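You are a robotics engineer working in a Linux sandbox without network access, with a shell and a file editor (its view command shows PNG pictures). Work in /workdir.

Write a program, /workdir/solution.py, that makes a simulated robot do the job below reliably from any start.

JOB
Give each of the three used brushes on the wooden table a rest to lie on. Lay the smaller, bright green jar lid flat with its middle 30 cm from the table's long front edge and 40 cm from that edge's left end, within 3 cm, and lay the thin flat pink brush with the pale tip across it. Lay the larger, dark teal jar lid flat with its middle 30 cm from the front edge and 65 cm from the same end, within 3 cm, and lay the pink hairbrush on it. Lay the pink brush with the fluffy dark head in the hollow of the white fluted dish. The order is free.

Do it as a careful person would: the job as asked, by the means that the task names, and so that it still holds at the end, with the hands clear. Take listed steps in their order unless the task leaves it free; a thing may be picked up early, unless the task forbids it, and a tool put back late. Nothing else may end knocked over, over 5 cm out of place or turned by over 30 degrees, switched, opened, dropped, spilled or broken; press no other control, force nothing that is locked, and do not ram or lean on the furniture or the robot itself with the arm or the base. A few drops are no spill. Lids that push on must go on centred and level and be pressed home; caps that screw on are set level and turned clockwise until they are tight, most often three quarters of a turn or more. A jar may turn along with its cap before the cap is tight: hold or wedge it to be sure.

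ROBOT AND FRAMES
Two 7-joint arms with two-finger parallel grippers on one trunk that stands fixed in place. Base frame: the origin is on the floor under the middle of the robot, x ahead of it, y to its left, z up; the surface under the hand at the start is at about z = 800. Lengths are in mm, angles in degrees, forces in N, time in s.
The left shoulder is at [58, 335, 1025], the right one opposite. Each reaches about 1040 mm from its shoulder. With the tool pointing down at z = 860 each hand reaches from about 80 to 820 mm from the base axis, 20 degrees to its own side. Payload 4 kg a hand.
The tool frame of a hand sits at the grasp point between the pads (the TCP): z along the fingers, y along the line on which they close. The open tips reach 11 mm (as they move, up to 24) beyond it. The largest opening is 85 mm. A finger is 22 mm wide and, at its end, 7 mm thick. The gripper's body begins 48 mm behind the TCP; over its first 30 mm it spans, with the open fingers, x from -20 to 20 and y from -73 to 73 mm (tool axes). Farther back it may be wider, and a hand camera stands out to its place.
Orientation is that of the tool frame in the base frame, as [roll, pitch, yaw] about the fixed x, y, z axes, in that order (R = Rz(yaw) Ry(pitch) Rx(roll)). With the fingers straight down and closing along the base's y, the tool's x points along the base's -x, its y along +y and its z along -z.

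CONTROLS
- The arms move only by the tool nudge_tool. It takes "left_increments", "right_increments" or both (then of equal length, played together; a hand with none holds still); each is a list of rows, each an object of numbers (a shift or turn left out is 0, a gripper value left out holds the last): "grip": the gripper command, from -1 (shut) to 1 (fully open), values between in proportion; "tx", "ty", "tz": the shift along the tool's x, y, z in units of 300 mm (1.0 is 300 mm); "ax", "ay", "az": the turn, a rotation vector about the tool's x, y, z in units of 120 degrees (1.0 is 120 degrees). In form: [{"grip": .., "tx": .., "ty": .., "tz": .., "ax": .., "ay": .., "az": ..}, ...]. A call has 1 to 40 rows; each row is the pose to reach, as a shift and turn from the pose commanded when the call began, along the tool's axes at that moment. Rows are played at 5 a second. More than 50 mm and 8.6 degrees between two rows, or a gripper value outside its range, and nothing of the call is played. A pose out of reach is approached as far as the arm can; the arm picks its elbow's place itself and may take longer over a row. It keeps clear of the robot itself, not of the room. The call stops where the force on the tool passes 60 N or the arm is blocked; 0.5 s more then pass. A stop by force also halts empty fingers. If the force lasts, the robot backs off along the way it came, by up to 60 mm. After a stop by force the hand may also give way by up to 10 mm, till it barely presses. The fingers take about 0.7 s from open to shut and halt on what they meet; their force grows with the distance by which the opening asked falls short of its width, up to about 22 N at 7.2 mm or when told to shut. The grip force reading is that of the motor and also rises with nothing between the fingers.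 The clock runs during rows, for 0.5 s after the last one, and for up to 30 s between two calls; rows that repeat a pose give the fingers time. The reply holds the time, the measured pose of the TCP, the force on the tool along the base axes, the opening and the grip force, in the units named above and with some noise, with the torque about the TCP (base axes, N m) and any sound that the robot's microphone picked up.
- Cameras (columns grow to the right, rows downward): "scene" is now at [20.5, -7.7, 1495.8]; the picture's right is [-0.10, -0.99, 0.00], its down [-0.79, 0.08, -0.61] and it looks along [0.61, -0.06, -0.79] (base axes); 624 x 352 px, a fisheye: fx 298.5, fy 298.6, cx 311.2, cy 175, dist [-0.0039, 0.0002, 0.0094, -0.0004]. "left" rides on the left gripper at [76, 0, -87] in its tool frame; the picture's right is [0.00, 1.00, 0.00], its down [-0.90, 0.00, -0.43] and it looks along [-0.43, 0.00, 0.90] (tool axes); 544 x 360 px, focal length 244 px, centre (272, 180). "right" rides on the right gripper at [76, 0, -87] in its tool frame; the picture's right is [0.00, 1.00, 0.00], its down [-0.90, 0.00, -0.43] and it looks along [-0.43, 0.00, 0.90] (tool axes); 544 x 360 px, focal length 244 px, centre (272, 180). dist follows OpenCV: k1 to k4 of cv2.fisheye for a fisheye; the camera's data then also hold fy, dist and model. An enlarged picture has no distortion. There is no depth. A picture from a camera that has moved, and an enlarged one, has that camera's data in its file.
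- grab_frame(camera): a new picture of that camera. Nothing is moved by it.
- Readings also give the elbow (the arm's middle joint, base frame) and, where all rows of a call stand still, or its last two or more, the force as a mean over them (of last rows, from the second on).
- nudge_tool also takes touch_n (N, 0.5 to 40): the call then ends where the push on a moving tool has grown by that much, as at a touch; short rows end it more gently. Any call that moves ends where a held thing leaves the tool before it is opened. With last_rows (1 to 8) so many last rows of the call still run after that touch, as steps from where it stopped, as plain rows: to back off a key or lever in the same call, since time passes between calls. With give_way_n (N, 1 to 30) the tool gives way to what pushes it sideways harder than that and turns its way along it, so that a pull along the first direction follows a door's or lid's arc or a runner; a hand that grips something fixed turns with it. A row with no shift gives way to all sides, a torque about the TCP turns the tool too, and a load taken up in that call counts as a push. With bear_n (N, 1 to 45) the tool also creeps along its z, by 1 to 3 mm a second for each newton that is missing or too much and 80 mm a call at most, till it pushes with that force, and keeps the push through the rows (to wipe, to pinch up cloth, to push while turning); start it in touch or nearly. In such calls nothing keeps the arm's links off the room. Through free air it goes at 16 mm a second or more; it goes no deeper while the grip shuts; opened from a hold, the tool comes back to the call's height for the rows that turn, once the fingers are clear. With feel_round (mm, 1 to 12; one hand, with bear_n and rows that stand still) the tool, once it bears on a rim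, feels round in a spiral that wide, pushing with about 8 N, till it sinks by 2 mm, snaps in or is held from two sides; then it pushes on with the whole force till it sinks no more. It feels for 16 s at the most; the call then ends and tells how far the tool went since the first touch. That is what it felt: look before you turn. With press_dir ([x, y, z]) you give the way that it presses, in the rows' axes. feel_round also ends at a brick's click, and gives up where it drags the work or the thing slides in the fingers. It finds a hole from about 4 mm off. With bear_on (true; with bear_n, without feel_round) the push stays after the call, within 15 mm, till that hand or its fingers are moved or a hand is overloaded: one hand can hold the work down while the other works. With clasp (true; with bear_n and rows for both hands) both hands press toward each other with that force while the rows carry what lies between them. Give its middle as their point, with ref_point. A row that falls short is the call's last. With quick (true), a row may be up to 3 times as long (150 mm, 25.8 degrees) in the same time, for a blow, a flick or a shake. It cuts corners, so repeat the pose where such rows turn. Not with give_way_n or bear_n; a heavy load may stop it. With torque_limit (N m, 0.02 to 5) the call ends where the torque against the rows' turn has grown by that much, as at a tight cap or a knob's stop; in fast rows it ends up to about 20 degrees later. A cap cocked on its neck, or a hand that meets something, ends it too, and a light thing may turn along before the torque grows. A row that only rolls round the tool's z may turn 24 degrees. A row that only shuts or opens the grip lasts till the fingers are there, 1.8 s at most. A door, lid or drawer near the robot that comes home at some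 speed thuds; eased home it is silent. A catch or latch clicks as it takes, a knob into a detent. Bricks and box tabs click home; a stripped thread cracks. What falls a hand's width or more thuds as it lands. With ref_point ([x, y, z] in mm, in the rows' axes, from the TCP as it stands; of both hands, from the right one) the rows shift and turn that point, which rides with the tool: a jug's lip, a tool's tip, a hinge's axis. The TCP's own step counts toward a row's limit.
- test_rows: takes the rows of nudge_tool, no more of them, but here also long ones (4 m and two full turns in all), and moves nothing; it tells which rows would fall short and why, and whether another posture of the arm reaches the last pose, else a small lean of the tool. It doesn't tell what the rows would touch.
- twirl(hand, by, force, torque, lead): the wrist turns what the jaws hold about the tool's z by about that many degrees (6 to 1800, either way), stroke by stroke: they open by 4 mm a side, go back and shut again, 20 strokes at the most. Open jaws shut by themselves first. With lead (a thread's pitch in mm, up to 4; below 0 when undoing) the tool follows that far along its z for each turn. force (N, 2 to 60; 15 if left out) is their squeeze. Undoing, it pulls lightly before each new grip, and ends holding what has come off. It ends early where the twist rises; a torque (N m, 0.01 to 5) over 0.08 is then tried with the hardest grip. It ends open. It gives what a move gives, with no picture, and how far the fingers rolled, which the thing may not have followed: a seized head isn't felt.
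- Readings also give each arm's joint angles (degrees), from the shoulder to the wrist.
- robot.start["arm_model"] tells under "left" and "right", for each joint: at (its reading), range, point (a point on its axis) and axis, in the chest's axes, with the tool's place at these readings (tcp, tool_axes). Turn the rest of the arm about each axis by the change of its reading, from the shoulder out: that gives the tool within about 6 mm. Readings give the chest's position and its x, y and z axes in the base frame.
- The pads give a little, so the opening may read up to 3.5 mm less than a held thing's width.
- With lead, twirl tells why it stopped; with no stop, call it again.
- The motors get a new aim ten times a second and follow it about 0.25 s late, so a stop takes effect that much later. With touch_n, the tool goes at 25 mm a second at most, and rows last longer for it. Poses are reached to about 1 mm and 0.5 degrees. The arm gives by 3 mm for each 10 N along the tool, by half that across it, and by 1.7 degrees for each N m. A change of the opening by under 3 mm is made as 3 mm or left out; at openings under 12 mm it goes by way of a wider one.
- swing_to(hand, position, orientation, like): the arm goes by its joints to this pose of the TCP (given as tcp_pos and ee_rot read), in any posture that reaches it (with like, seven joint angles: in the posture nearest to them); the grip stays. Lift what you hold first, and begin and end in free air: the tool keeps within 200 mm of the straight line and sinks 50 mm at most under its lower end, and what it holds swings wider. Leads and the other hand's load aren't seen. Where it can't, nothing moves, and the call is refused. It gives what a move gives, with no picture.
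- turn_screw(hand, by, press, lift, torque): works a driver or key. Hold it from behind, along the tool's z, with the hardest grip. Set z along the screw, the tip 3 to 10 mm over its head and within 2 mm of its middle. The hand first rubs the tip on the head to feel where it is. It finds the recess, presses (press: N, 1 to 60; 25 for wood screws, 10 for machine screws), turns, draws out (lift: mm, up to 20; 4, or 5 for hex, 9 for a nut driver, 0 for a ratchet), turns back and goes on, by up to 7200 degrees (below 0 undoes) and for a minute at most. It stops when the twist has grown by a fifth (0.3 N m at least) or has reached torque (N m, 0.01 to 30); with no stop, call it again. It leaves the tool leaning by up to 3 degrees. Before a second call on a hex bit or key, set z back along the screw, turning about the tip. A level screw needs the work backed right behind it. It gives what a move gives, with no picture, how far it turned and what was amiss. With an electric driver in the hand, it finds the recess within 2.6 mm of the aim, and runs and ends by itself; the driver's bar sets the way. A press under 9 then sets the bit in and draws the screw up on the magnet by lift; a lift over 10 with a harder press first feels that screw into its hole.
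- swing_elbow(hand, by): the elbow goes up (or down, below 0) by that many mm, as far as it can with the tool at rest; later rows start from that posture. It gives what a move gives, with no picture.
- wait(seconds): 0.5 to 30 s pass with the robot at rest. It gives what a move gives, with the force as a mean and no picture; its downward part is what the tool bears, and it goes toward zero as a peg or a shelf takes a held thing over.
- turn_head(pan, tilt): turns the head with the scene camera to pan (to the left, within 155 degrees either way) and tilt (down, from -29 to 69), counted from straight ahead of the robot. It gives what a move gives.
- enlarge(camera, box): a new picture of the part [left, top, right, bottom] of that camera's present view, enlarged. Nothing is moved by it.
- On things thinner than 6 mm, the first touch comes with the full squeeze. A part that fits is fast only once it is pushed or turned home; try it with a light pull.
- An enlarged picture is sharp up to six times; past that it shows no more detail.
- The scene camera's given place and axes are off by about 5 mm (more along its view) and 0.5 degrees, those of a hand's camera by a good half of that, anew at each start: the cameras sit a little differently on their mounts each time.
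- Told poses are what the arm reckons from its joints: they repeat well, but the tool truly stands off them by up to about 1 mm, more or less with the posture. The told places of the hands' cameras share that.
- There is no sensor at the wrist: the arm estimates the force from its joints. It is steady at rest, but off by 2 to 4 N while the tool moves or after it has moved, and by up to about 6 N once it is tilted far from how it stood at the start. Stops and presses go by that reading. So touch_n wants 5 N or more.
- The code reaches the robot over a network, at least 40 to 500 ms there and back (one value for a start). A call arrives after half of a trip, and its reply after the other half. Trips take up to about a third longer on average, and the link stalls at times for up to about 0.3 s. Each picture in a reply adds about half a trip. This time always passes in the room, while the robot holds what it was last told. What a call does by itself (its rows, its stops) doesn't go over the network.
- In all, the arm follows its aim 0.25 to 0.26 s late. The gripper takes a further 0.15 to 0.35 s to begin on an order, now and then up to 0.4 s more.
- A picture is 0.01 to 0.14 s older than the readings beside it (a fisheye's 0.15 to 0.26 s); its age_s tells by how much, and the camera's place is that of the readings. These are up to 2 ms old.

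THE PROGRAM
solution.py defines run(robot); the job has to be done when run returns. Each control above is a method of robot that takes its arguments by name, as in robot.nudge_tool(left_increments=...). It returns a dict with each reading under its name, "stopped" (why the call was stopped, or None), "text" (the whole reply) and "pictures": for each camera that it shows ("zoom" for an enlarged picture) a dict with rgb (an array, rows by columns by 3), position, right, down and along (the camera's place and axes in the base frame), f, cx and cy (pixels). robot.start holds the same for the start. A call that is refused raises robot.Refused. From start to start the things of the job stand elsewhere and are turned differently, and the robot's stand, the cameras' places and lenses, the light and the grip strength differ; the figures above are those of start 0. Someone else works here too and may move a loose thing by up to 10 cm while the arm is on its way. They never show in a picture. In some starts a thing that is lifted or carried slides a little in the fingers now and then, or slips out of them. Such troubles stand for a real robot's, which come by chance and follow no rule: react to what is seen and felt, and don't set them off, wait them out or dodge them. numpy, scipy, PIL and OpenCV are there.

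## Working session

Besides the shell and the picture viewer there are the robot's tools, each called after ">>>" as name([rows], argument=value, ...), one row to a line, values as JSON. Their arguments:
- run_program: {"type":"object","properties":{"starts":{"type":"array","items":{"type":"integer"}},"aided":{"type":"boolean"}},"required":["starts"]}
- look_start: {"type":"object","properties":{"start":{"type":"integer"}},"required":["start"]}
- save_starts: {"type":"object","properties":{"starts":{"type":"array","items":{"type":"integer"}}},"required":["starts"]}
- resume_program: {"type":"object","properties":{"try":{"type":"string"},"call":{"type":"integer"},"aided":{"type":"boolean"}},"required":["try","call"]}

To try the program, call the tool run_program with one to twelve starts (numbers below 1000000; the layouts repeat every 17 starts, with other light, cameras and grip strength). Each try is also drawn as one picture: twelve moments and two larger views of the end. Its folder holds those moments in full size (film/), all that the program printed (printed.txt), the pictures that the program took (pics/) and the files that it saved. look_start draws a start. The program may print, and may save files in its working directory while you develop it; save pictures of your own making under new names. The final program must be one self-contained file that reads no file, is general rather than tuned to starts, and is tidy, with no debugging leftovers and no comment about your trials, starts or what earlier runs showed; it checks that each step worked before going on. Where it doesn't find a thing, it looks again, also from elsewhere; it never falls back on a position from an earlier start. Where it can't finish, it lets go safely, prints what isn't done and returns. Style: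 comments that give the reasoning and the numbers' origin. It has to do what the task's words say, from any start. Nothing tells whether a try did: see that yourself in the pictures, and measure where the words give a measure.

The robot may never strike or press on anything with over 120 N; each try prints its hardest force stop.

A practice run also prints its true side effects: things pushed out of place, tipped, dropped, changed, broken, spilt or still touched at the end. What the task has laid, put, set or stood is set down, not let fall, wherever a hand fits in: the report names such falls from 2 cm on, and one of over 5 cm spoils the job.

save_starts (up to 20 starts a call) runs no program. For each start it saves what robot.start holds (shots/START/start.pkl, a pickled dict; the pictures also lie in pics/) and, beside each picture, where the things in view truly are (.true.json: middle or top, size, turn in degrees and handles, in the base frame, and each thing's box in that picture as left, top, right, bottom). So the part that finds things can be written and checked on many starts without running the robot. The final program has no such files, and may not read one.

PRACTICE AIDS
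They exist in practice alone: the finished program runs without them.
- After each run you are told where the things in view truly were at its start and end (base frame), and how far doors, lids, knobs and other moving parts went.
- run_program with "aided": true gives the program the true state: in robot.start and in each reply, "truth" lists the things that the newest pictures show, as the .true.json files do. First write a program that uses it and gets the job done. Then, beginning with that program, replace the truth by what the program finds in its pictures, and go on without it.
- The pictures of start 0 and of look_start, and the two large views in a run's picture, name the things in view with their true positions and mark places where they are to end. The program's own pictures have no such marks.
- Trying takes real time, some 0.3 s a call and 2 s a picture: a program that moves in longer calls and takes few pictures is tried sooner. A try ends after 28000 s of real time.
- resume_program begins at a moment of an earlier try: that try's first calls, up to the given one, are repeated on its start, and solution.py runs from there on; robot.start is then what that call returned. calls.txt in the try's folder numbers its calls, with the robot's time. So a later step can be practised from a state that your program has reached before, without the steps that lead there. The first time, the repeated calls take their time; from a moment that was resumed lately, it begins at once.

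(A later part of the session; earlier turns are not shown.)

```bash
cd /workdir; sed -n 330,900p dev/main.py
```

```text
    """By how much (tool frame) the wide open fingertips seem to stand off their true place.

    A hand's camera may sit several mm off, and a lid leaves the fingers only 6.5 mm a side.
    The outline of the dark fingertips is a mark whose place is known. None if it is not clear.
    """
    points, normals = edge([(9, 50, 9), (9, 42.7, 9), (-9, 42.7, 9)], pitch=1.5)
    points, normals = (np.vstack([rows, rows * (1, -1, 1)]) for rows in (points, normals))
    best = np.zeros(3)
    for step, count in ((1.0, 12), (0.25, 4)):
        shifts = best + step * np.array(list(itertools.product(range(-count, count + 1), repeat=3)))
        beside, finger = (view.read("light", tcp + (points + off * normals + shifts[:, None]) @ axes.T)
                          for off in (-0.7, 0.7))
        drop = np.clip(beside - finger, 0, 0.8)
        index = drop.mean(axis=1).argmax()
        best = shifts[index]
    return best if np.percentile(drop[index], 15) > 0.2 else None


# ---------------------------------------------------------------- the arms

def tool_axes(yaw, lean):
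    return Rotation.from_euler("ZXY", [yaw, 180, lean], degrees=True).as_matrix()


def finger_discs(opening):
    """The fingers as discs (u, v, radius, underside): they widen from the tips to the palm."""
    return [(0, side * (opening / 2 + out), radius, underside) for side in (1, -1)
            for out, radius, underside in ((0, 11, 0), (12, 14, 25), (22, 18, 42))]


class Arm:
    """One arm, moved along straight lines with its fingers pointing down.

    The hand's heading, its yaw, is that of the tool's x, along which a held brush lies. Its lean
    is a tilt about the closing line: it gains reach and keeps both fingertips equally high.
    """

    def __init__(self, robot, name):
        self.robot, self.name = robot, name
        self.side = 1 if name == "left" else -1
        self.shoulder = np.array([58, 335 * self.side, 1025])
        self.mount_errors = []
        self.note(robot.start)

    def note(self, reply):
        self.tcp = np.array(reply[f"{self.name}_tcp_pos"], float)
        self.axes = Rotation.from_euler("xyz", reply[f"{self.name}_ee_rot"], degrees=True).as_matrix()
        self.opening = reply[f"{self.name}_gripper_width"]
        self.squeeze = reply[f"{self.name}_gripper_force"]
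        # The last joint tells on which of its turns the wrist is, so that it is never wound up.
        rough = self.azimuth(self.tcp) - self.side * reply[f"{self.name}_joint angles"][6]
        self.yaw = rough + wrap(bearing(self.axes[:, 1]) + 90 - rough)
        self.lean = math.degrees(math.asin(self.axes[2, 0]))
        self.pose = np.array([*self.tcp[:2], self.yaw])

    def azimuth(self, spot):
        return bearing(np.subtract(spot[:2], self.shoulder[:2]))

    def pose_at(self, spot, heading):
        """The hand's pose over a spot, with the yaw counted within the wrist's one turn."""
        azimuth = self.azimuth(spot)
        return np.array([*spot[:2], azimuth + wrap(heading - azimuth)])

    def reaches(self, pose, z, lean):
        # The wrist lies 310 mm behind the TCP and gets 730 mm from the shoulder; the last joint
        # turns 175 degrees either way. Both limits are kept with some room.
        wrist = np.array([*pose[:2], z]) - 310 * tool_axes(pose[2], lean)[:, 2]
        return np.linalg.norm(wrist - self.shoulder) < 715 and abs(pose[2] - self.azimuth(pose)) < 155

    def lean_for(self, pose, z):
        """The least lean with which the pose is in reach; 0 if none helps."""
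        leans = sorted(np.arange(-25, 26, 2.5), key=abs)
        return next((lean for lean in leans if self.reaches(pose, z, lean)), 0.0)

    def nudge(self, rows, **options):
        reply = self.robot.nudge_tool(**{f"{self.name}_increments": rows}, **options)
        self.note(reply)
        return reply["stopped"]

    def move(self, pose, z, lean=None, opening=None, pace=45.0, **options):
        """Go straight there, by at most pace mm a row. Returns why it stopped early, or None."""
        start = np.array([*self.tcp, self.yaw, self.lean])
        way = np.array([*pose[:2], z, pose[2], self.lean if lean is None else lean]) - start
        count = math.ceil(max(1, np.linalg.norm(way[:3]) / pace, np.linalg.norm(way[3:]) / 8))
        if count > 20:      # 160 degrees: a row's turn has to stay under half a turn
            x, y, half_z, yaw, half_lean = start + way / 2
            return (self.move((x, y, yaw), half_z, half_lean, opening, pace, **options)
                    or self.move(pose, z, lean, opening, pace, **options))
        rows = []
        for share in [*np.arange(1, count + 1) / count, 1]:     # the last row lets it settle
            shift = self.axes.T @ way[:3] * share / 300
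            turn = Rotation.from_matrix(self.axes.T @ tool_axes(*(start + way * share)[3:]))
            values = map(float, [*shift, *turn.as_rotvec(degrees=True) / 120])
            rows.append(dict(zip(("tx", "ty", "tz", "ax", "ay", "az"), values)))
        if opening is not None:
            rows[0]["grip"] = opening / 42.5 - 1
        return self.nudge(rows, **options)

    def grip(self, opening):
        self.nudge([{"grip": opening / 42.5 - 1}] * 2)

    def wait(self, seconds):
        self.note(self.robot.wait(seconds=seconds))

    def holds(self, width=None):
        """Whether the fingers press on something (of that width); a grip reads 22 N or more."""
        fits = self.opening > 4 if width is None else abs(self.opening - width) < 2.5
        return fits and self.squeeze > 10

    def rise(self):
        if self.tcp[2] < HOVER_Z - 5:
            self.move(self.pose, HOVER_Z, pace=20)

    def travel(self, pose, z):
        """Take the empty hand somewhere else, above everything on the table, and open it wide."""
        self.rise()
        self.move(pose, z, self.lean_for(pose, z), opening=85)

    def park(self):
        """Out to its own side, clear of the other arm and of the head's view of the table."""
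        pose = (350, 600 * self.side, -60 * self.side)
        if distance(pose, self.tcp) > 10:
            self.travel(pose, 1060)

    def view(self):
        """A new picture from this hand, corrected for its mount and with the fingers masked."""
        view = View(self.robot.grab_frame(camera=self.name)["pictures"][self.name])
        error = mount_error(view, self.tcp, self.axes) if self.opening > 84 else None
        if error is not None:
            self.mount_errors.append(error)
        if self.mount_errors:
            view.position -= self.axes @ np.median(self.mount_errors, axis=0)
        for solid in finger_solids(self.opening):
            view.hide(self.tcp + solid @ self.axes.T)
        return view


# ---------------------------------------------------------------- the job

class Stuck(Exception):
    """A part of the job cannot be done."""


class LostHold(Exception):
    """The carried thing is no longer in the fingers as it was gripped, or it met something."""


@dataclass
class Grasp:
    thing: Thing
    choice: tuple       # which of the thing's grips this is, and with which turn of the hand
    hand: np.ndarray    # the hand's pose, z and lean when it shuts
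    z: float
    lean: float
    opening: float      # before shutting, and to let go
    width: float        # when shut
    inside: np.ndarray  # the thing's pose in the hand's frame
    drop: float         # from the TCP down to the thing's underside

    def thing_pose(self, hand):
        return place([self.inside], hand)[0] + (0, 0, hand[2])

    def load(self):
        """Discs in the hand's frame for the thing and the fingers, by their undersides."""
        bulk = place(self.thing.bulk, self.inside) * (1, 1, 1, 0)
        return np.vstack([bulk, finger_discs(self.opening)])


class Job:
    def __init__(self, robot):
        self.robot = robot
        self.arms = [Arm(robot, "left"), Arm(robot, "right")]
        self.poses = {}             # where each thing was last seen
        self.spots = {}             # where each lid belongs
        self.unsettled = set()      # things that were not set down by touch, or went out of sight
        self.misses = Counter()     # grasps that failed, so that another is tried
        self.tries = Counter()
        self.table = np.empty((0, 2))       # points on the table top
        self.clutter = np.empty((0, 4))     # discs for its border and for the other things on it

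    # ---- what is where

    def support(self, thing, pose):
        """The height of what lies under a thing's middle: the table, a lid or the dish."""
        under = [place(rest.bulk, self.poses[rest]) for rest in RESTS.values()
                 if rest is not thing and rest in self.poses]
        return lift_over(np.array([[*pose[:2], 0, 0]]), np.vstack(under), 0) if under else 0.0

    def bulk(self, thing):
        pose = self.poses[thing]
        return place(thing.bulk, pose) + (0, 0, 0, self.support(thing, pose))

    def obstacles(self, but):
        return np.vstack([self.clutter] + [self.bulk(t) for t in self.poses if t is not but])

    def goal(self, thing):
        """Where the thing's seat belongs, as (x, y, height)."""
        if thing in self.spots:
            return (*self.spots[thing], 0.0)
        rest = RESTS[thing]
        return (*self.poses[rest][:2], DISH_FLOOR if rest is DISH else LID_HEIGHT)

    def in_place(self, thing):
        # A lid has 30 mm, of which measuring may use 10. The brushes balance on a lid up to
        # 20 mm off their seats. The dish's floor is as wide as the fluffy brush is long, and
        # 25 mm off the middle an end just lies against the wall.
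        if thing not in self.poses or thing in self.unsettled:
            return False
        if thing not in self.spots and RESTS.get(thing) not in self.poses:
            return False
        slack = 25 if thing is FLUFFY_BRUSH else 14
        return distance(place([(thing.seat, 0)], self.poses[thing])[0], self.goal(thing)) < slack

    # ---- looking

    def spot(self, thing, views, expected, reach):
        """Locate a thing that lies somewhere, minding the height of what it lies on."""
        height = self.support(thing, expected)
        pose = locate(thing, views, expected, reach, height)
        if pose is not None and self.support(thing, pose) != height:
            refit = locate(thing, views, pose, 15, self.support(thing, pose))
            return pose if refit is None else refit
        return pose

    def update(self, things, views, expected=None, reach=160):
        """Note where the views show these things, and return those that they do not show.

        The default reach covers the 100 mm by which somebody may have moved a thing.
        """
        missing = []
        for thing in things:
            pose = self.spot(thing, views, self.poses[thing] if expected is None else expected, reach)
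            if pose is None:
                missing.append(thing)
            else:
                self.poses[thing] = pose
        return missing

    def look(self, arm, things):
        """Update these things from the hand's camera, and sharpen the others' poses in passing."""
        views = [arm.view()]
        missing = self.update(things, views)
        for other in self.poses:
            if other not in things and distance(self.poses[other], arm.tcp) < 250:
                old = self.poses[other]
                pose, match, seen = fit(other, views, old, 20, self.support(other, old))
                if match * seen > CLEAR_MATCH:
                    self.poses[other] = pose
        return missing

    def survey(self, pan=0):
        """Two enlarged head pictures that together span the table, with the arms out of them."""
        for arm in self.arms:
            arm.park()
        self.robot.turn_head(pan=pan, tilt=55)
        return [View(self.robot.enlarge(camera="scene", box=box)["pictures"]["zoom"])
                for box in ([90, 55, 330, 295], [294, 55, 534, 295])]

    def overviews(self):
        """Ever other views of the table: the head's, ahead and to each side, then the hands'."""
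        for pan in (0, 25, -25):
            yield self.survey(pan)
        for arm in self.arms:
            for spot in itertools.product((400, 620), arm.side * np.array([450, 100])):
                arm.travel(arm.pose_at(spot, arm.azimuth(spot)), HIGH_Z)
                yield [arm.view()]
            arm.park()

    def search(self, things):
        """Look for things over all that the arms can reach; return those that are not found."""
        for views in self.overviews():
            things = self.update(things, views, *WORKSPACE)
            if not things:
                break
        return things

    def arm_for(self, *spots):
        """The arm that is nearer to these spots; the other one makes way."""
        near, far = sorted(self.arms, key=lambda arm: max(distance(s, arm.shoulder) for s in spots))
        far.park()
        return near

    def hover(self, thing, z, turn=0):
        arm = self.arm_for(self.poses[thing])
        arm.travel(arm.pose_at(self.poses[thing], arm.azimuth(self.poses[thing]) + turn), z)
        return arm

    def find(self, arm, things):
        """See these things anew: from where the hand is, else from other sides, else anywhere."""
        missing = self.look(arm, things)
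        for z, turn in ((HIGH_Z, 0), (HOVER_Z, 100), (HOVER_Z, -100)):
            if missing:
                missing = self.look(self.hover(missing[0], z, turn), missing)
        lost = self.search(missing) if missing else []
        for thing in missing:
            if thing not in lost:
                self.look(self.hover(thing, HOVER_Z), [thing])
                continue
            self.unsettled.add(thing)
            if thing not in SPOTS or not self.blocker(thing):   # a brush can hide a lid wholly
                raise Stuck(f"the {thing.name} is nowhere to be seen")

    def inspect(self, thing):
        self.find(self.hover(thing, HIGH_Z if thing is DISH else HOVER_Z), [thing])

    def measure_spots(self, views):
        """Find the table's corner with the head, then exactly with the left hand.

        The head also sees the table's front face and so puts the edge up to 20 mm too near. The
        hand looks from over the table top, where no side face shows.
        """
        for views in itertools.chain([views], self.overviews()):
            rough = locate(CORNER, views, *WORKSPACE)
            if rough is None:
                continue
            arm = self.arm_for(rough)
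            for inset, heading in ((130, -135), (160, 135), (100, -45)):
                arm.travel(arm.pose_at(place([(inset, -inset)], rough)[0], rough[2] + heading), 1060)
                corner = locate(CORNER, [arm.view()], rough, 45)
                if corner is not None:
                    corner[2] = (corner[2] + rough[2]) / 2      # both are good to half a degree
                    self.spots = {lid: place([spot], corner)[0] for lid, spot in SPOTS.items()}
                    return
        raise Stuck(f"the {CORNER.name} is nowhere to be seen")

    def map_table(self, views):
        """Note the table's border, and all on it that is neither wood nor a thing of the job."""
        grid = plane(*WORKSPACE, 8)
        wood = read(views, "wood", grid) > 0.5
        top = ndimage.binary_fill_holes(ndimage.binary_opening(wood))
        cells = grid[ndimage.binary_opening(top & ~wood)]
        # Nothing tells their height, so they count as a jar's; the border has none.
        others = np.array([(x, y, 5, 50) for x, y, _ in cells]).reshape(-1, 4)
        eye = views[0].position
        for thing, share in itertools.product(self.poses, (0, 0.5, 1)):
            cover = self.bulk(thing)        # seen from the head, it also covers a strip behind it
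            stretch = 1 / (1 - share * cover[:, 3:] / (eye[2] - TABLE_Z))
            cover[:, :2] = eye[:2] + (cover[:, :2] - eye[:2]) * stretch
            others = others[gaps(others, cover).min(axis=1) > 10]
        border = [(x, y, 0, 0) for x, y, _ in grid[ndimage.binary_dilation(top) & ~top]]
        self.clutter = np.vstack([others, np.reshape(border, (-1, 4))])
        self.table = grid[::3, ::3][top[::3, ::3]][:, :2]

    def disturbed(self):
        """The things that the head no longer sees where the hands last saw them."""
        views = self.survey()
        seen = {thing: self.spot(thing, views, pose, 30) for thing, pose in self.poses.items()}
        shifts = {thing: pose - self.poses[thing] for thing, pose in seen.items() if pose is not None}
        # The head's own error, of up to 15 mm, is nearly the same for all of them.
        common = np.median(list(shifts.values()), axis=0) if shifts else None
        return [thing for thing in seen if thing not in shifts or distance(shifts[thing], common) > 12]

    # ---- planning

    def plan_grasp(self, arm, thing):
        """The grip that leaves the fingers most room and asks for the least lean and turning."""
        pose = self.poses[thing]
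        support = self.support(thing, pose)
        obstacles = self.obstacles(but=thing)
        is_round = thing.headings is ROUND
        options = []
        for rank, turn in itertools.product(range(len(thing.grips)),
                                            range(-90, 91, 15) if is_round else (0, 180)):
            u, width, thickness = thing.grips[rank]
            opening = min(85, width + 30)
            hand = arm.pose_at(place([(u, 0)], pose)[0], (arm.azimuth(pose) if is_round else pose[2]) + turn)
            lean = arm.lean_for(hand, HOVER_Z)
            fingers = place(finger_discs(opening), hand)
            blocked, tight = (max(0, lift_over(fingers, obstacles, m) - support) for m in (3, 20))
            cost = (5 * blocked + 0.2 * tight + 15 * rank + 2 * abs(lean) + 0.04 * abs(hand[2] - arm.yaw)
                    + 20 * self.misses[thing, rank, turn] + 1000 * (not arm.reaches(hand, HOVER_Z, lean)))
            # The shut pads end 1.5 mm over the support, or over a low neighbour if that leaves
            # them 4 mm to hold. Leaning swings them forward and lowers one corner (11 mm out).
            tip, sin, cos = tip_reach(width), math.sin(math.radians(lean)), math.cos(math.radians(lean))
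            drop = 1.5 + (blocked if blocked < thickness - 4 else 0) + tip * cos + 11 * abs(sin)
            hand[:2] -= tip * sin * unit(hand[2])
            inside = place([pose - hand], (0, 0, -hand[2]))[0]
            options.append((cost, Grasp(thing, (thing, rank, turn), hand, TABLE_Z + support + drop,
                                        lean, opening, width, inside, drop)))
        return min(options, key=lambda option: option[0])[1]

    def plan_landing(self, arm, grasp, goal):
        """The hand's pose that puts the seat on the goal, turned for room and little else."""
        obstacles = self.obstacles(but=grasp.thing)
        obstacles = obstacles[obstacles[:, 3] > goal[2]]
        seat = place([(grasp.thing.seat, 0)], grasp.inside)
        options = []
        for yaw in arm.yaw + np.arange(-180, 180, 10):
            hand = arm.pose_at(goal[:2] - place(seat, (0, 0, yaw))[0], yaw)
            load = place(grasp.load(), hand)
            in_the_way = obstacles[None, :, 3] > goal[2] + load[:, None, 3]
            room = gaps(load, obstacles)[in_the_way].min(initial=40)
            cost = 0.1 * abs(hand[2] - arm.yaw) - room + 1000 * (not arm.reaches(hand, HOVER_Z, grasp.lean))
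            options.append((cost, hand))
        return min(options, key=lambda option: option[0])[1]

    def blocker(self, lid):
        """A brush that lies on the lid or on its spot, if there is one."""
        needed = np.array([(*self.poses[lid][:2], 36, 0), (*self.spots[lid], 44, 0)])
        return next((brush for brush in RESTS
                     if brush in self.poses and gaps(needed, self.bulk(brush)).min() < 0), None)

    def free_spot(self, brush):
        """A goal on the bare table for a brush that is in the way: near, and toward the robot."""
        pose = self.poses[brush]
        taken = np.vstack([self.obstacles(but=brush), [(*s, 36, 0) for s in self.spots.values()]])
        for cell in sorted(self.table, key=lambda cell: distance(cell, pose) + 0.5 * cell[0]):
            if gaps(place(brush.bulk, (*cell, pose[2])), taken).min() > 45:
                return (*cell, 0.0)
        raise Stuck(f"there is no room to put the {brush.name} aside")

    # ---- handling

    def pick(self, arm, thing):
        """Come down on the thing and grip it. Returns the grasp, or None if that failed."""
        grasp = self.plan_grasp(arm, thing)
        arm.travel(grasp.hand, HOVER_Z)
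        self.find(arm, [thing])
        grasp = self.plan_grasp(arm, thing)
        if distance(grasp.hand, arm.tcp) > 35 or arm.tcp[2] > HOVER_Z + 5:
            return None     # it was seen from too far off to aim by
        arm.move(grasp.hand, HOVER_Z, grasp.lean, grasp.opening)
        arm.move(grasp.hand, grasp.z, grasp.lean, pace=5, touch_n=7)
        aim = self.poses[thing]
        if self.look(arm, [thing]) or distance(aim, self.poses[thing]) > 8:
            print(f"The {thing.name} is not between the fingers; looking for it again.")
            return None
        if distance(grasp.hand, arm.tcp) < 4 and arm.tcp[2] < grasp.z + 3:
            arm.grip(0)
            if arm.holds() and 0.6 * grasp.width < arm.opening < grasp.width + 8:
                grasp.width = arm.opening
                return grasp
            arm.grip(grasp.opening)
        print(f"The fingers did not get hold of the {thing.name}; trying again.")
        self.misses[grasp.choice] += 1
        return None

    def check_hold(self, arm, grasp, stopped=None):
        self.poses[grasp.thing] = grasp.thing_pose(arm.pose)
        if not stopped and not arm.holds(grasp.width):
            arm.wait(0.5)   # one more reading, so as not to let go of what is still held
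        if stopped or not arm.holds(grasp.width):
            raise LostHold(stopped or "the grip changed")

    def carry(self, arm, grasp, hand):
        """Carry the thing just over what lies on its way, in short legs with a check after each.

        Fingers that lose a brush may catch its bristles; they must not drag it far.
        """
        obstacles = self.obstacles(but=grasp.thing)
        legs = math.ceil(max(1, distance(hand, arm.pose) / 60, abs(hand[2] - arm.yaw) / 30))
        for start, end in itertools.pairwise(np.linspace(arm.pose, hand, legs + 1)):
            swept = place(grasp.load(), np.linspace(start, end, 6)).reshape(-1, 4)
            z = TABLE_Z + grasp.drop + lift_over(swept, obstacles, 20) + CLEARANCE
            if z > arm.tcp[2] + 3:
                self.check_hold(arm, grasp, arm.move(start, z, grasp.lean, pace=15))
            elif z < arm.tcp[2] - 3:
                self.check_hold(arm, grasp, arm.move(start, z, grasp.lean, pace=5, touch_n=8))
            self.check_hold(arm, grasp, arm.move(end, z, grasp.lean, pace=20))

    def lower(self, arm, grasp, height):
        """Lower the thing till it touches. Returns whether that was at about the given height."""
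        hand, on_table = arm.pose, TABLE_Z + grasp.drop
        if arm.tcp[2] > on_table + height + 8:
            arm.move(hand, on_table + height + 5, pace=5, touch_n=7)
        if arm.holds():
            arm.move(hand, on_table - 4, pace=1.5, touch_n=5)
        return arm.tcp[2] < on_table + height + 12

    def deliver(self, arm, grasp, aside):
        """Take the gripped thing to its goal, or to the spot aside, and set it down there."""
        thing = grasp.thing
        self.carry(arm, grasp, self.plan_landing(arm, grasp, aside or self.goal(thing)))
        # On the way the thing may have slid along the pads, and its rest may have been moved.
        views = [arm.view()]
        pose = locate(thing, views, self.poses[thing], 30, arm.tcp[2] - grasp.drop - TABLE_Z)
        if pose is not None:
            grasp.inside[0] = (pose[:2] - arm.tcp[:2]) @ unit(arm.yaw)
        if thing in RESTS and not aside:
            self.update([RESTS[thing]], views)
        goal = aside or self.goal(thing)
        self.carry(arm, grasp, self.plan_landing(arm, grasp, goal))
        landed = self.lower(arm, grasp, goal[2])
        self.check_hold(arm, grasp)
        if not landed:
            print(f"Something is in the way of the {thing.name}; taking it back.")
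            arm.move(arm.pose, arm.tcp[2] + CLEARANCE, pace=15)
            self.check_hold(arm, grasp, arm.move(grasp.hand, max(arm.tcp[2], HOVER_Z - 20), pace=20))
            self.lower(arm, grasp, grasp.z - grasp.drop - TABLE_Z)

    def shift(self, thing, aside=None):
        """One try at taking a thing to its goal (or aside), and a look at how it ended."""
        arm = self.arm_for(self.poses[thing], aside or self.goal(thing))
        grasp = self.pick(arm, thing)
        if grasp is None:
            return
        self.unsettled.add(thing)
        try:
            self.deliver(arm, grasp, aside)
            self.unsettled.remove(thing)
        except (LostHold, self.robot.Refused) as trouble:
            print(f"Lost the hold on the {thing.name} ({trouble}); taking it up anew.")
            if arm.holds():
                self.lower(arm, grasp, 0)
        arm.grip(grasp.opening)
        arm.travel(arm.pose, HOVER_Z)
        rest = RESTS.get(thing)
        near_rest = rest in self.poses and distance(self.poses[rest], arm.tcp) < 200
        self.find(arm, [rest, thing] if near_rest else [thing])

    def arrange(self, brush, rest):
        """Put the rest on its spot, if it has one, and the brush on the rest."""
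        for thing in (brush, rest):
            if thing not in self.poses:
                raise Stuck(f"the {thing.name} is nowhere to be seen")
        if rest is DISH and not self.in_place(brush):
            self.inspect(DISH)
        while True:
            rest_ready = rest is DISH or self.in_place(rest)
            if rest_ready and self.in_place(brush):
                return
            self.tries[brush] += 1
            if self.tries[brush] > TRIES:
                raise Stuck(f"{TRIES} tries did not get the {brush.name} onto its rest")
            if rest_ready:
                self.shift(brush)
            elif blocker := self.blocker(rest):
                self.shift(blocker, aside=self.free_spot(blocker))
            else:
                self.shift(rest)

    def work(self):
        views = self.survey()
        missing = self.update(THINGS, views, *WORKSPACE)
        if missing:
            self.search(missing)
        self.map_table(views)
        self.measure_spots(views)
        for _ in range(3):
            for brush, rest in RESTS.items():
                try:
                    self.arrange(brush, rest)
                except Stuck as reason:
                    print(f"Leaving the {brush.name}: {reason}.")
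            for thing in self.disturbed():
                self.inspect(thing)
            if not self.undone():
                return

    def undone(self):
        return [thing for thing in (*SPOTS, *RESTS) if not self.in_place(thing)]


def run(robot):
    job = Job(robot)
    try:
        job.work()
    except (Stuck, robot.Refused) as reason:
        print(f"Stopping: {reason}.")
    for arm in job.arms:
        arm.park()
    for thing in job.undone():
        print(f"Not done: the {thing.name} is not known to be in its place.")
    if not job.undone():
        print("Done: both lids are on their spots and each brush is on its rest.")
```

>>> run_program(starts=[6,16,2,14,10,13,15,1,3,4,5,7])

```text
start 6: the program ran to its end; ended at 230 s after 115 calls; force stops 0; side effects: none; picture: runs/010_start6/film.png
truly, at the start (base frame, mm): lid middle [480.0, 255.0, 805.0], turned -90.0 degrees; wooden table top [785.0, -150.0, 800.0], turned -90.0 degrees; flat mask brush middle [340.0, 203.0, 804.0], turned -153.0 degrees; lid middle [670.0, -295.0, 805.0], turned -90.0 degrees; hairbrush middle [441.0, 5.0, 820.0], turned -90.0 degrees; makeup brush middle [311.0, -35.0, 816.0], turned -85.0 degrees; dish top [388.0, -403.0, 807.0], turned 84.0 degrees; pie dish middle [388.0, -403.0, 822.0], turned 84.0 degrees; comb middle [370.0, 425.0, 802.0], turned 0.0 degrees; clay mask jar middle [740.0, 85.0, 825.0], turned -90.0 degrees; face cream jar middle [711.0, -51.0, 825.0], turned 101.0 degrees
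truly, at the end (base frame, mm): lid middle [566.0, 99.0, 805.0], turned -90.0 degrees; wooden table top [785.0, -150.0, 800.0], turned -90.0 degrees; flat mask brush middle [570.0, 101.0, 813.0], turned -153.0 degrees; lid middle [565.0, -151.0, 805.0], turned -90.0 degrees; hairbrush middle [566.0, -138.0, 829.0], turned -90.0 degrees; makeup brush middle [389.0, -403.0, 823.0], turned -85.0 degrees; dish top [388.0, -403.0, 807.0], turned 84.0 degrees; comb middle [370.0, 425.0, 802.0], turned 0.0 degrees; pie dish middle [388.0, -403.0, 822.0], turned 84.0 degrees
Done: both lids are on their spots and each brush is on its rest.

start 16: the program ran to its end; ended at 218 s after 124 calls; force stops 0; side effects: none; picture: runs/010_start16/film.png
truly, at the start (base frame, mm): lid middle [580.0, 173.0, 805.0], turned -90.0 degrees; flat mask brush middle [450.0, 123.0, 804.0], turned -90.0 degrees; lid middle [770.0, -377.0, 805.0], turned -90.0 degrees; hairbrush middle [544.0, -145.0, 820.0], turned 108.0 degrees; makeup brush middle [430.0, -127.0, 816.0], turned -90.0 degrees; dish top [525.0, -493.0, 807.0], turned -158.0 degrees; pie dish middle [525.0, -493.0, 822.0], turned -158.0 degrees; comb middle [470.0, 343.0, 802.0], turned 0.0 degrees
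truly, at the end (base frame, mm): lid middle [669.0, 106.0, 805.0], turned -90.0 degrees; flat mask brush middle [669.0, 106.0, 813.0], turned -90.0 degrees; lid middle [670.0, -143.0, 805.0], turned -90.0 degrees; hairbrush middle [671.0, -155.0, 829.0], turned 108.0 degrees; makeup brush middle [525.0, -494.0, 823.0], turned -90.0 degrees; dish top [525.0, -493.0, 807.0], turned -158.0 degrees; pie dish middle [525.0, -493.0, 822.0], turned -158.0 degrees; comb middle [470.0, 343.0, 802.0], turned 0.0 degrees
The flat brush is not between the fingers; looking for it again.
Done: both lids are on their spots and each brush is on its rest.

start 2: the program ran to its end; ended at 195 s after 116 calls; force stops 0; side effects: none; picture: runs/010_start2/film.png
truly, at the start (base frame, mm): lid middle [495.0, 320.0, 805.0], turned -90.0 degrees; wooden table top [835.0, -50.0, 800.0], turned -90.0 degrees; flat mask brush middle [360.0, 285.0, 804.0], turned 72.0 degrees; lid middle [685.0, -230.0, 805.0], turned -90.0 degrees; hairbrush middle [456.0, 70.0, 820.0], turned -90.0 degrees; makeup brush middle [345.0, 20.0, 816.0], turned -90.0 degrees; dish top [452.0, -355.0, 807.0], turned -142.0 degrees; pie dish middle [452.0, -355.0, 822.0], turned -142.0 degrees; comb middle [385.0, 490.0, 802.0], turned 0.0 degrees; clay mask jar middle [755.0, 150.0, 825.0], turned -90.0 degrees; face cream jar middle [780.0, -25.0, 825.0], turned -34.0 degrees
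truly, at the end (base frame, mm): lid middle [622.0, 199.0, 805.0], turned -90.0 degrees; flat mask brush middle [620.0, 196.0, 813.0], turned 72.0 degrees; lid middle [624.0, -50.0, 805.0], turned -90.0 degrees; hairbrush middle [624.0, -36.0, 829.0], turned -90.0 degrees; makeup brush middle [451.0, -357.0, 823.0], turned -89.0 degrees; dish top [452.0, -355.0, 807.0], turned -142.0 degrees; comb middle [385.0, 490.0, 802.0], turned 0.0 degrees; pie dish middle [452.0, -355.0, 822.0], turned -142.0 degrees
Done: both lids are on their spots and each brush is on its rest.

start 14: the program ran to its end; ended at 188 s after 113 calls; force stops 0; side effects: none; picture: runs/010_start14/film.png
truly, at the start (base frame, mm): lid middle [530.0, 240.0, 805.0], turned -90.0 degrees; wooden table top [835.0, -100.0, 800.0], turned -90.0 degrees; flat mask brush middle [411.0, 209.0, 804.0], turned 37.0 degrees; lid middle [720.0, -310.0, 805.0], turned -90.0 degrees; hairbrush middle [491.0, -10.0, 820.0], turned -90.0 degrees; makeup brush middle [380.0, -60.0, 816.0], turned -90.0 degrees; dish top [521.0, -450.0, 807.0], turned -9.0 degrees; pie dish middle [521.0, -450.0, 822.0], turned -9.0 degrees; comb middle [420.0, 410.0, 802.0], turned 0.0 degrees
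truly, at the end (base frame, mm): lid middle [616.0, 152.0, 805.0], turned -90.0 degrees; flat mask brush middle [614.0, 152.0, 813.0], turned 37.0 degrees; lid middle [617.0, -97.0, 805.0], turned -110.0 degrees; hairbrush middle [618.0, -83.0, 829.0], turned -90.0 degrees; makeup brush middle [522.0, -449.0, 823.0], turned -90.0 degrees; dish top [521.0, -450.0, 807.0], turned -9.0 degrees; comb middle [420.0, 410.0, 802.0], turned 0.0 degrees; pie dish middle [521.0, -450.0, 822.0], turned -9.0 degrees
Done: both lids are on their spots and each brush is on its rest.

start 10: the program ran to its end; ended at 181 s after 114 calls; force stops 0; side effects: none; picture: runs/010_start10/film.png
truly, at the start (base frame, mm): lid middle [530.0, 247.0, 805.0], turned -90.0 degrees; flat mask brush middle [410.0, 201.0, 804.0], turned 101.0 degrees; lid middle [720.0, -303.0, 805.0], turned -90.0 degrees; hairbrush middle [491.0, -3.0, 820.0], turned -90.0 degrees; makeup brush middle [380.0, -53.0, 816.0], turned -90.0 degrees; dish top [450.0, -476.0, 807.0], turned 150.0 degrees; pie dish middle [450.0, -476.0, 822.0], turned 150.0 degrees; clay mask jar middle [751.0, 80.0, 825.0], turned -39.0 degrees; comb middle [420.0, 417.0, 802.0], turned 0.0 degrees; face cream jar middle [778.0, -90.0, 825.0], turned 87.0 degrees
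truly, at the end (base frame, mm): lid middle [621.0, 148.0, 805.0], turned -90.0 degrees; flat mask brush middle [623.0, 144.0, 813.0], turned 101.0 degrees; lid middle [622.0, -99.0, 805.0], turned -100.0 degrees; hairbrush middle [623.0, -86.0, 829.0], turned -90.0 degrees; makeup brush middle [448.0, -477.0, 823.0], turned -90.0 degrees; dish top [450.0, -476.0, 807.0], turned 150.0 degrees; pie dish middle [450.0, -476.0, 822.0], turned 150.0 degrees; comb middle [420.0, 417.0, 802.0], turned 0.0 degrees
Done: both lids are on their spots and each brush is on its rest.

start 13: the program ran to its end; ended at 168 s after 111 calls; force stops 0; side effects: none; picture: runs/010_start13/film.png
truly, at the start (base frame, mm): lid middle [530.0, 151.0, 805.0], turned -90.0 degrees; wooden table top [835.0, -100.0, 800.0], turned -90.0 degrees; flat mask brush middle [394.0, 118.0, 804.0], turned 146.0 degrees; lid middle [720.0, -399.0, 805.0], turned -90.0 degrees; hairbrush middle [491.0, -99.0, 820.0], turned -90.0 degrees; makeup brush middle [380.0, -149.0, 816.0], turned -90.0 degrees; dish top [479.0, -412.0, 807.0], turned -21.0 degrees; comb middle [420.0, 321.0, 802.0], turned 0.0 degrees; pie dish middle [479.0, -412.0, 822.0], turned -21.0 degrees; clay mask jar middle [779.0, -12.0, 825.0], turned -109.0 degrees
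truly, at the end (base frame, mm): lid middle [619.0, 152.0, 805.0], turned -90.0 degrees; wooden table top [835.0, -100.0, 800.0], turned -90.0 degrees; flat mask brush middle [622.0, 149.0, 813.0], turned 146.0 degrees; lid middle [621.0, -98.0, 805.0], turned -90.0 degrees; hairbrush middle [624.0, -85.0, 829.0], turned -90.0 degrees; makeup brush middle [479.0, -412.0, 823.0], turned -89.0 degrees; dish top [479.0, -412.0, 807.0], turned -21.0 degrees; pie dish middle [479.0, -412.0, 822.0], turned -21.0 degrees; comb middle [420.0, 321.0, 802.0], turned 0.0 degrees
Done: both lids are on their spots and each brush is on its rest.

start 15: the program ran to its end; ended at 218 s after 136 calls; force stops 0; side effects: none; picture: runs/010_start15/film.png
truly, at the start (base frame, mm): lid middle [530.0, 239.0, 805.0], turned -90.0 degrees; wooden table top [835.0, -50.0, 800.0], turned -90.0 degrees; flat mask brush middle [400.0, 189.0, 804.0], turned -90.0 degrees; lid middle [720.0, -311.0, 805.0], turned -90.0 degrees; hairbrush middle [491.0, -11.0, 820.0], turned -90.0 degrees; makeup brush middle [369.0, -51.0, 816.0], turned -73.0 degrees; dish top [444.0, -513.0, 807.0], turned 58.0 degrees; pie dish middle [444.0, -513.0, 822.0], turned 58.0 degrees; comb middle [420.0, 409.0, 802.0], turned 0.0 degrees; face cream jar middle [767.0, -104.0, 825.0], turned 171.0 degrees
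truly, at the end (base frame, mm): lid middle [618.0, 203.0, 805.0], turned -90.0 degrees; wooden table top [835.0, -50.0, 800.0], turned -90.0 degrees; flat mask brush middle [618.0, 201.0, 813.0], turned -80.0 degrees; lid middle [618.0, -45.0, 805.0], turned -109.0 degrees; hairbrush middle [616.0, -28.0, 829.0], turned -80.0 degrees; makeup brush middle [445.0, -515.0, 823.0], turned -73.0 degrees; dish top [444.0, -513.0, 807.0], turned 58.0 degrees; pie dish middle [444.0, -513.0, 822.0], turned 58.0 degrees; comb middle [420.0, 409.0, 802.0], turned 0.0 degrees
Lost the hold on the hairbrush (stopped in row 3 (right hand): the held thing left the tool; the commanded pose is now the measured one); taking it up anew.
Lost the hold on the hairbrush (stopped in row 4 (right hand): the held thing left the tool; the commanded pose is now the measured one); taking it up anew.
Done: both lids are on their spots and each brush is on its rest.

start 1: the program ran to its end; ended at 197 s after 116 calls; force stops 0; side effects: none; picture: runs/010_start1/film.png
truly, at the start (base frame, mm): lid middle [580.0, 214.0, 805.0], turned -90.0 degrees; wooden table top [885.0, -100.0, 800.0], turned -90.0 degrees; flat mask brush middle [457.0, 161.0, 804.0], turned 104.0 degrees; lid middle [770.0, -336.0, 805.0], turned -90.0 degrees; hairbrush middle [541.0, -36.0, 820.0], turned -90.0 degrees; makeup brush middle [430.0, -86.0, 816.0], turned -90.0 degrees; dish top [494.0, -489.0, 807.0], turned -72.0 degrees; pie dish middle [494.0, -489.0, 822.0], turned -72.0 degrees; comb middle [470.0, 384.0, 802.0], turned 0.0 degrees; face cream jar middle [820.0, -84.0, 825.0], turned 174.0 degrees
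truly, at the end (base frame, mm): lid middle [666.0, 153.0, 805.0], turned -90.0 degrees; flat mask brush middle [665.0, 148.0, 813.0], turned 104.0 degrees; lid middle [663.0, -97.0, 805.0], turned -91.0 degrees; hairbrush middle [665.0, -83.0, 829.0], turned -90.0 degrees; makeup brush middle [496.0, -491.0, 823.0], turned -90.0 degrees; dish top [494.0, -489.0, 807.0], turned -72.0 degrees; pie dish middle [494.0, -489.0, 822.0], turned -72.0 degrees; comb middle [470.0, 384.0, 802.0], turned 0.0 degrees
Done: both lids are on their spots and each brush is on its rest.

start 3: the program ran to its end; ended at 177 s after 112 calls; force stops 0; side effects: none; picture: runs/010_start3/film.png
truly, at the start (base frame, mm): lid middle [530.0, 180.0, 805.0], turned -90.0 degrees; wooden table top [835.0, -100.0, 800.0], turned -90.0 degrees; flat mask brush middle [400.0, 130.0, 804.0], turned -90.0 degrees; lid middle [720.0, -370.0, 805.0], turned -90.0 degrees; hairbrush middle [491.0, -70.0, 820.0], turned -90.0 degrees; makeup brush middle [395.0, -104.0, 816.0], turned -85.0 degrees; dish top [455.0, -448.0, 807.0], turned 80.0 degrees; pie dish middle [455.0, -448.0, 822.0], turned 80.0 degrees; comb middle [420.0, 350.0, 802.0], turned 0.0 degrees; clay mask jar middle [769.0, 15.0, 825.0], turned 95.0 degrees
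truly, at the end (base frame, mm): lid middle [627.0, 148.0, 805.0], turned -90.0 degrees; flat mask brush middle [629.0, 147.0, 813.0], turned -90.0 degrees; lid middle [627.0, -102.0, 805.0], turned -100.0 degrees; hairbrush middle [621.0, -89.0, 829.0], turned -60.0 degrees; makeup brush middle [454.0, -448.0, 823.0], turned -85.0 degrees; dish top [455.0, -448.0, 807.0], turned 80.0 degrees; pie dish middle [455.0, -448.0, 822.0], turned 80.0 degrees; comb middle [420.0, 350.0, 802.0], turned 0.0 degrees
Done: both lids are on their spots and each brush is on its rest.

start 4: the program ran to its end; ended at 183 s after 121 calls; force stops 0; side effects: none; picture: runs/010_start4/film.png
truly, at the start (base frame, mm): lid middle [530.0, 196.0, 805.0], turned -90.0 degrees; wooden table top [835.0, -100.0, 800.0], turned -90.0 degrees; flat mask brush middle [400.0, 146.0, 804.0], turned -90.0 degrees; lid middle [720.0, -354.0, 805.0], turned -90.0 degrees; hairbrush middle [491.0, -54.0, 820.0], turned -90.0 degrees; makeup brush middle [380.0, -104.0, 816.0], turned -90.0 degrees; dish top [455.0, -416.0, 807.0], turned 64.0 degrees; pie dish middle [455.0, -416.0, 822.0], turned 64.0 degrees; comb middle [420.0, 366.0, 802.0], turned 0.0 degrees; clay mask jar middle [764.0, 12.0, 825.0], turned 77.0 degrees
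truly, at the end (base frame, mm): lid middle [620.0, 154.0, 805.0], turned -91.0 degrees; wooden table top [835.0, -100.0, 800.0], turned -90.0 degrees; flat mask brush middle [621.0, 152.0, 813.0], turned -90.0 degrees; lid middle [621.0, -97.0, 805.0], turned -89.0 degrees; hairbrush middle [622.0, -84.0, 829.0], turned -90.0 degrees; makeup brush middle [453.0, -419.0, 823.0], turned -90.0 degrees; dish top [455.0, -416.0, 807.0], turned 64.0 degrees; pie dish middle [455.0, -416.0, 822.0], turned 64.0 degrees; comb middle [420.0, 366.0, 802.0], turned 0.0 degrees
The flat brush is not between the fingers; looking for it again.
Done: both lids are on their spots and each brush is on its rest.

start 5: the program ran to its end; ended at 220 s after 119 calls; force stops 0; side effects: none; picture: runs/010_start5/film.png
truly, at the start (base frame, mm): lid middle [497.0, 270.0, 805.0], turned -90.0 degrees; wooden table top [835.0, -100.0, 800.0], turned -90.0 degrees; flat mask brush middle [367.0, 220.0, 804.0], turned -90.0 degrees; lid middle [687.0, -280.0, 805.0], turned -90.0 degrees; hairbrush middle [458.0, 20.0, 820.0], turned -90.0 degrees; makeup brush middle [347.0, -30.0, 816.0], turned -90.0 degrees; dish top [458.0, -415.0, 807.0], turned -112.0 degrees; pie dish middle [458.0, -415.0, 822.0], turned -112.0 degrees; comb middle [387.0, 440.0, 802.0], turned 0.0 degrees; clay mask jar middle [757.0, 100.0, 825.0], turned -90.0 degrees; face cream jar middle [729.0, -47.0, 825.0], turned -150.0 degrees
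truly, at the end (base frame, mm): lid middle [620.0, 150.0, 805.0], turned -90.0 degrees; wooden table top [835.0, -100.0, 800.0], turned -90.0 degrees; flat mask brush middle [619.0, 150.0, 813.0], turned -90.0 degrees; lid middle [621.0, -99.0, 805.0], turned -90.0 degrees; hairbrush middle [620.0, -86.0, 829.0], turned -78.0 degrees; makeup brush middle [456.0, -418.0, 823.0], turned -90.0 degrees; dish top [458.0, -415.0, 807.0], turned -112.0 degrees; comb middle [387.0, 440.0, 802.0], turned 0.0 degrees; pie dish middle [458.0, -415.0, 822.0], turned -112.0 degrees
Done: both lids are on their spots and each brush is on its rest.

start 7: the program ran to its end; ended at 186 s after 116 calls; force stops 0; side effects: none; picture: runs/010_start7/film.png
truly, at the start (base frame, mm): lid middle [530.0, 212.0, 805.0], turned -90.0 degrees; wooden table top [835.0, -50.0, 800.0], turned -90.0 degrees; flat mask brush middle [398.0, 178.0, 804.0], turned 58.0 degrees; lid middle [720.0, -338.0, 805.0], turned -90.0 degrees; hairbrush middle [491.0, -38.0, 820.0], turned -90.0 degrees; makeup brush middle [380.0, -88.0, 816.0], turned -90.0 degrees; dish top [471.0, -526.0, 807.0], turned -156.0 degrees; pie dish middle [471.0, -526.0, 822.0], turned -156.0 degrees; comb middle [420.0, 382.0, 802.0], turned 0.0 degrees; face cream jar middle [778.0, -89.0, 825.0], turned -140.0 degrees; clay mask jar middle [805.0, 42.0, 825.0], turned 32.0 degrees
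truly, at the end (base frame, mm): lid middle [623.0, 200.0, 805.0], turned -91.0 degrees; wooden table top [835.0, -50.0, 800.0], turned -90.0 degrees; flat mask brush middle [624.0, 199.0, 813.0], turned 58.0 degrees; lid middle [624.0, -52.0, 805.0], turned -90.0 degrees; hairbrush middle [624.0, -39.0, 829.0], turned -90.0 degrees; makeup brush middle [470.0, -527.0, 823.0], turned -90.0 degrees; dish top [471.0, -526.0, 807.0], turned -156.0 degrees; pie dish middle [471.0, -526.0, 822.0], turned -156.0 degrees; comb middle [420.0, 382.0, 802.0], turned 0.0 degrees
Done: both lids are on their spots and each brush is on its rest.
```

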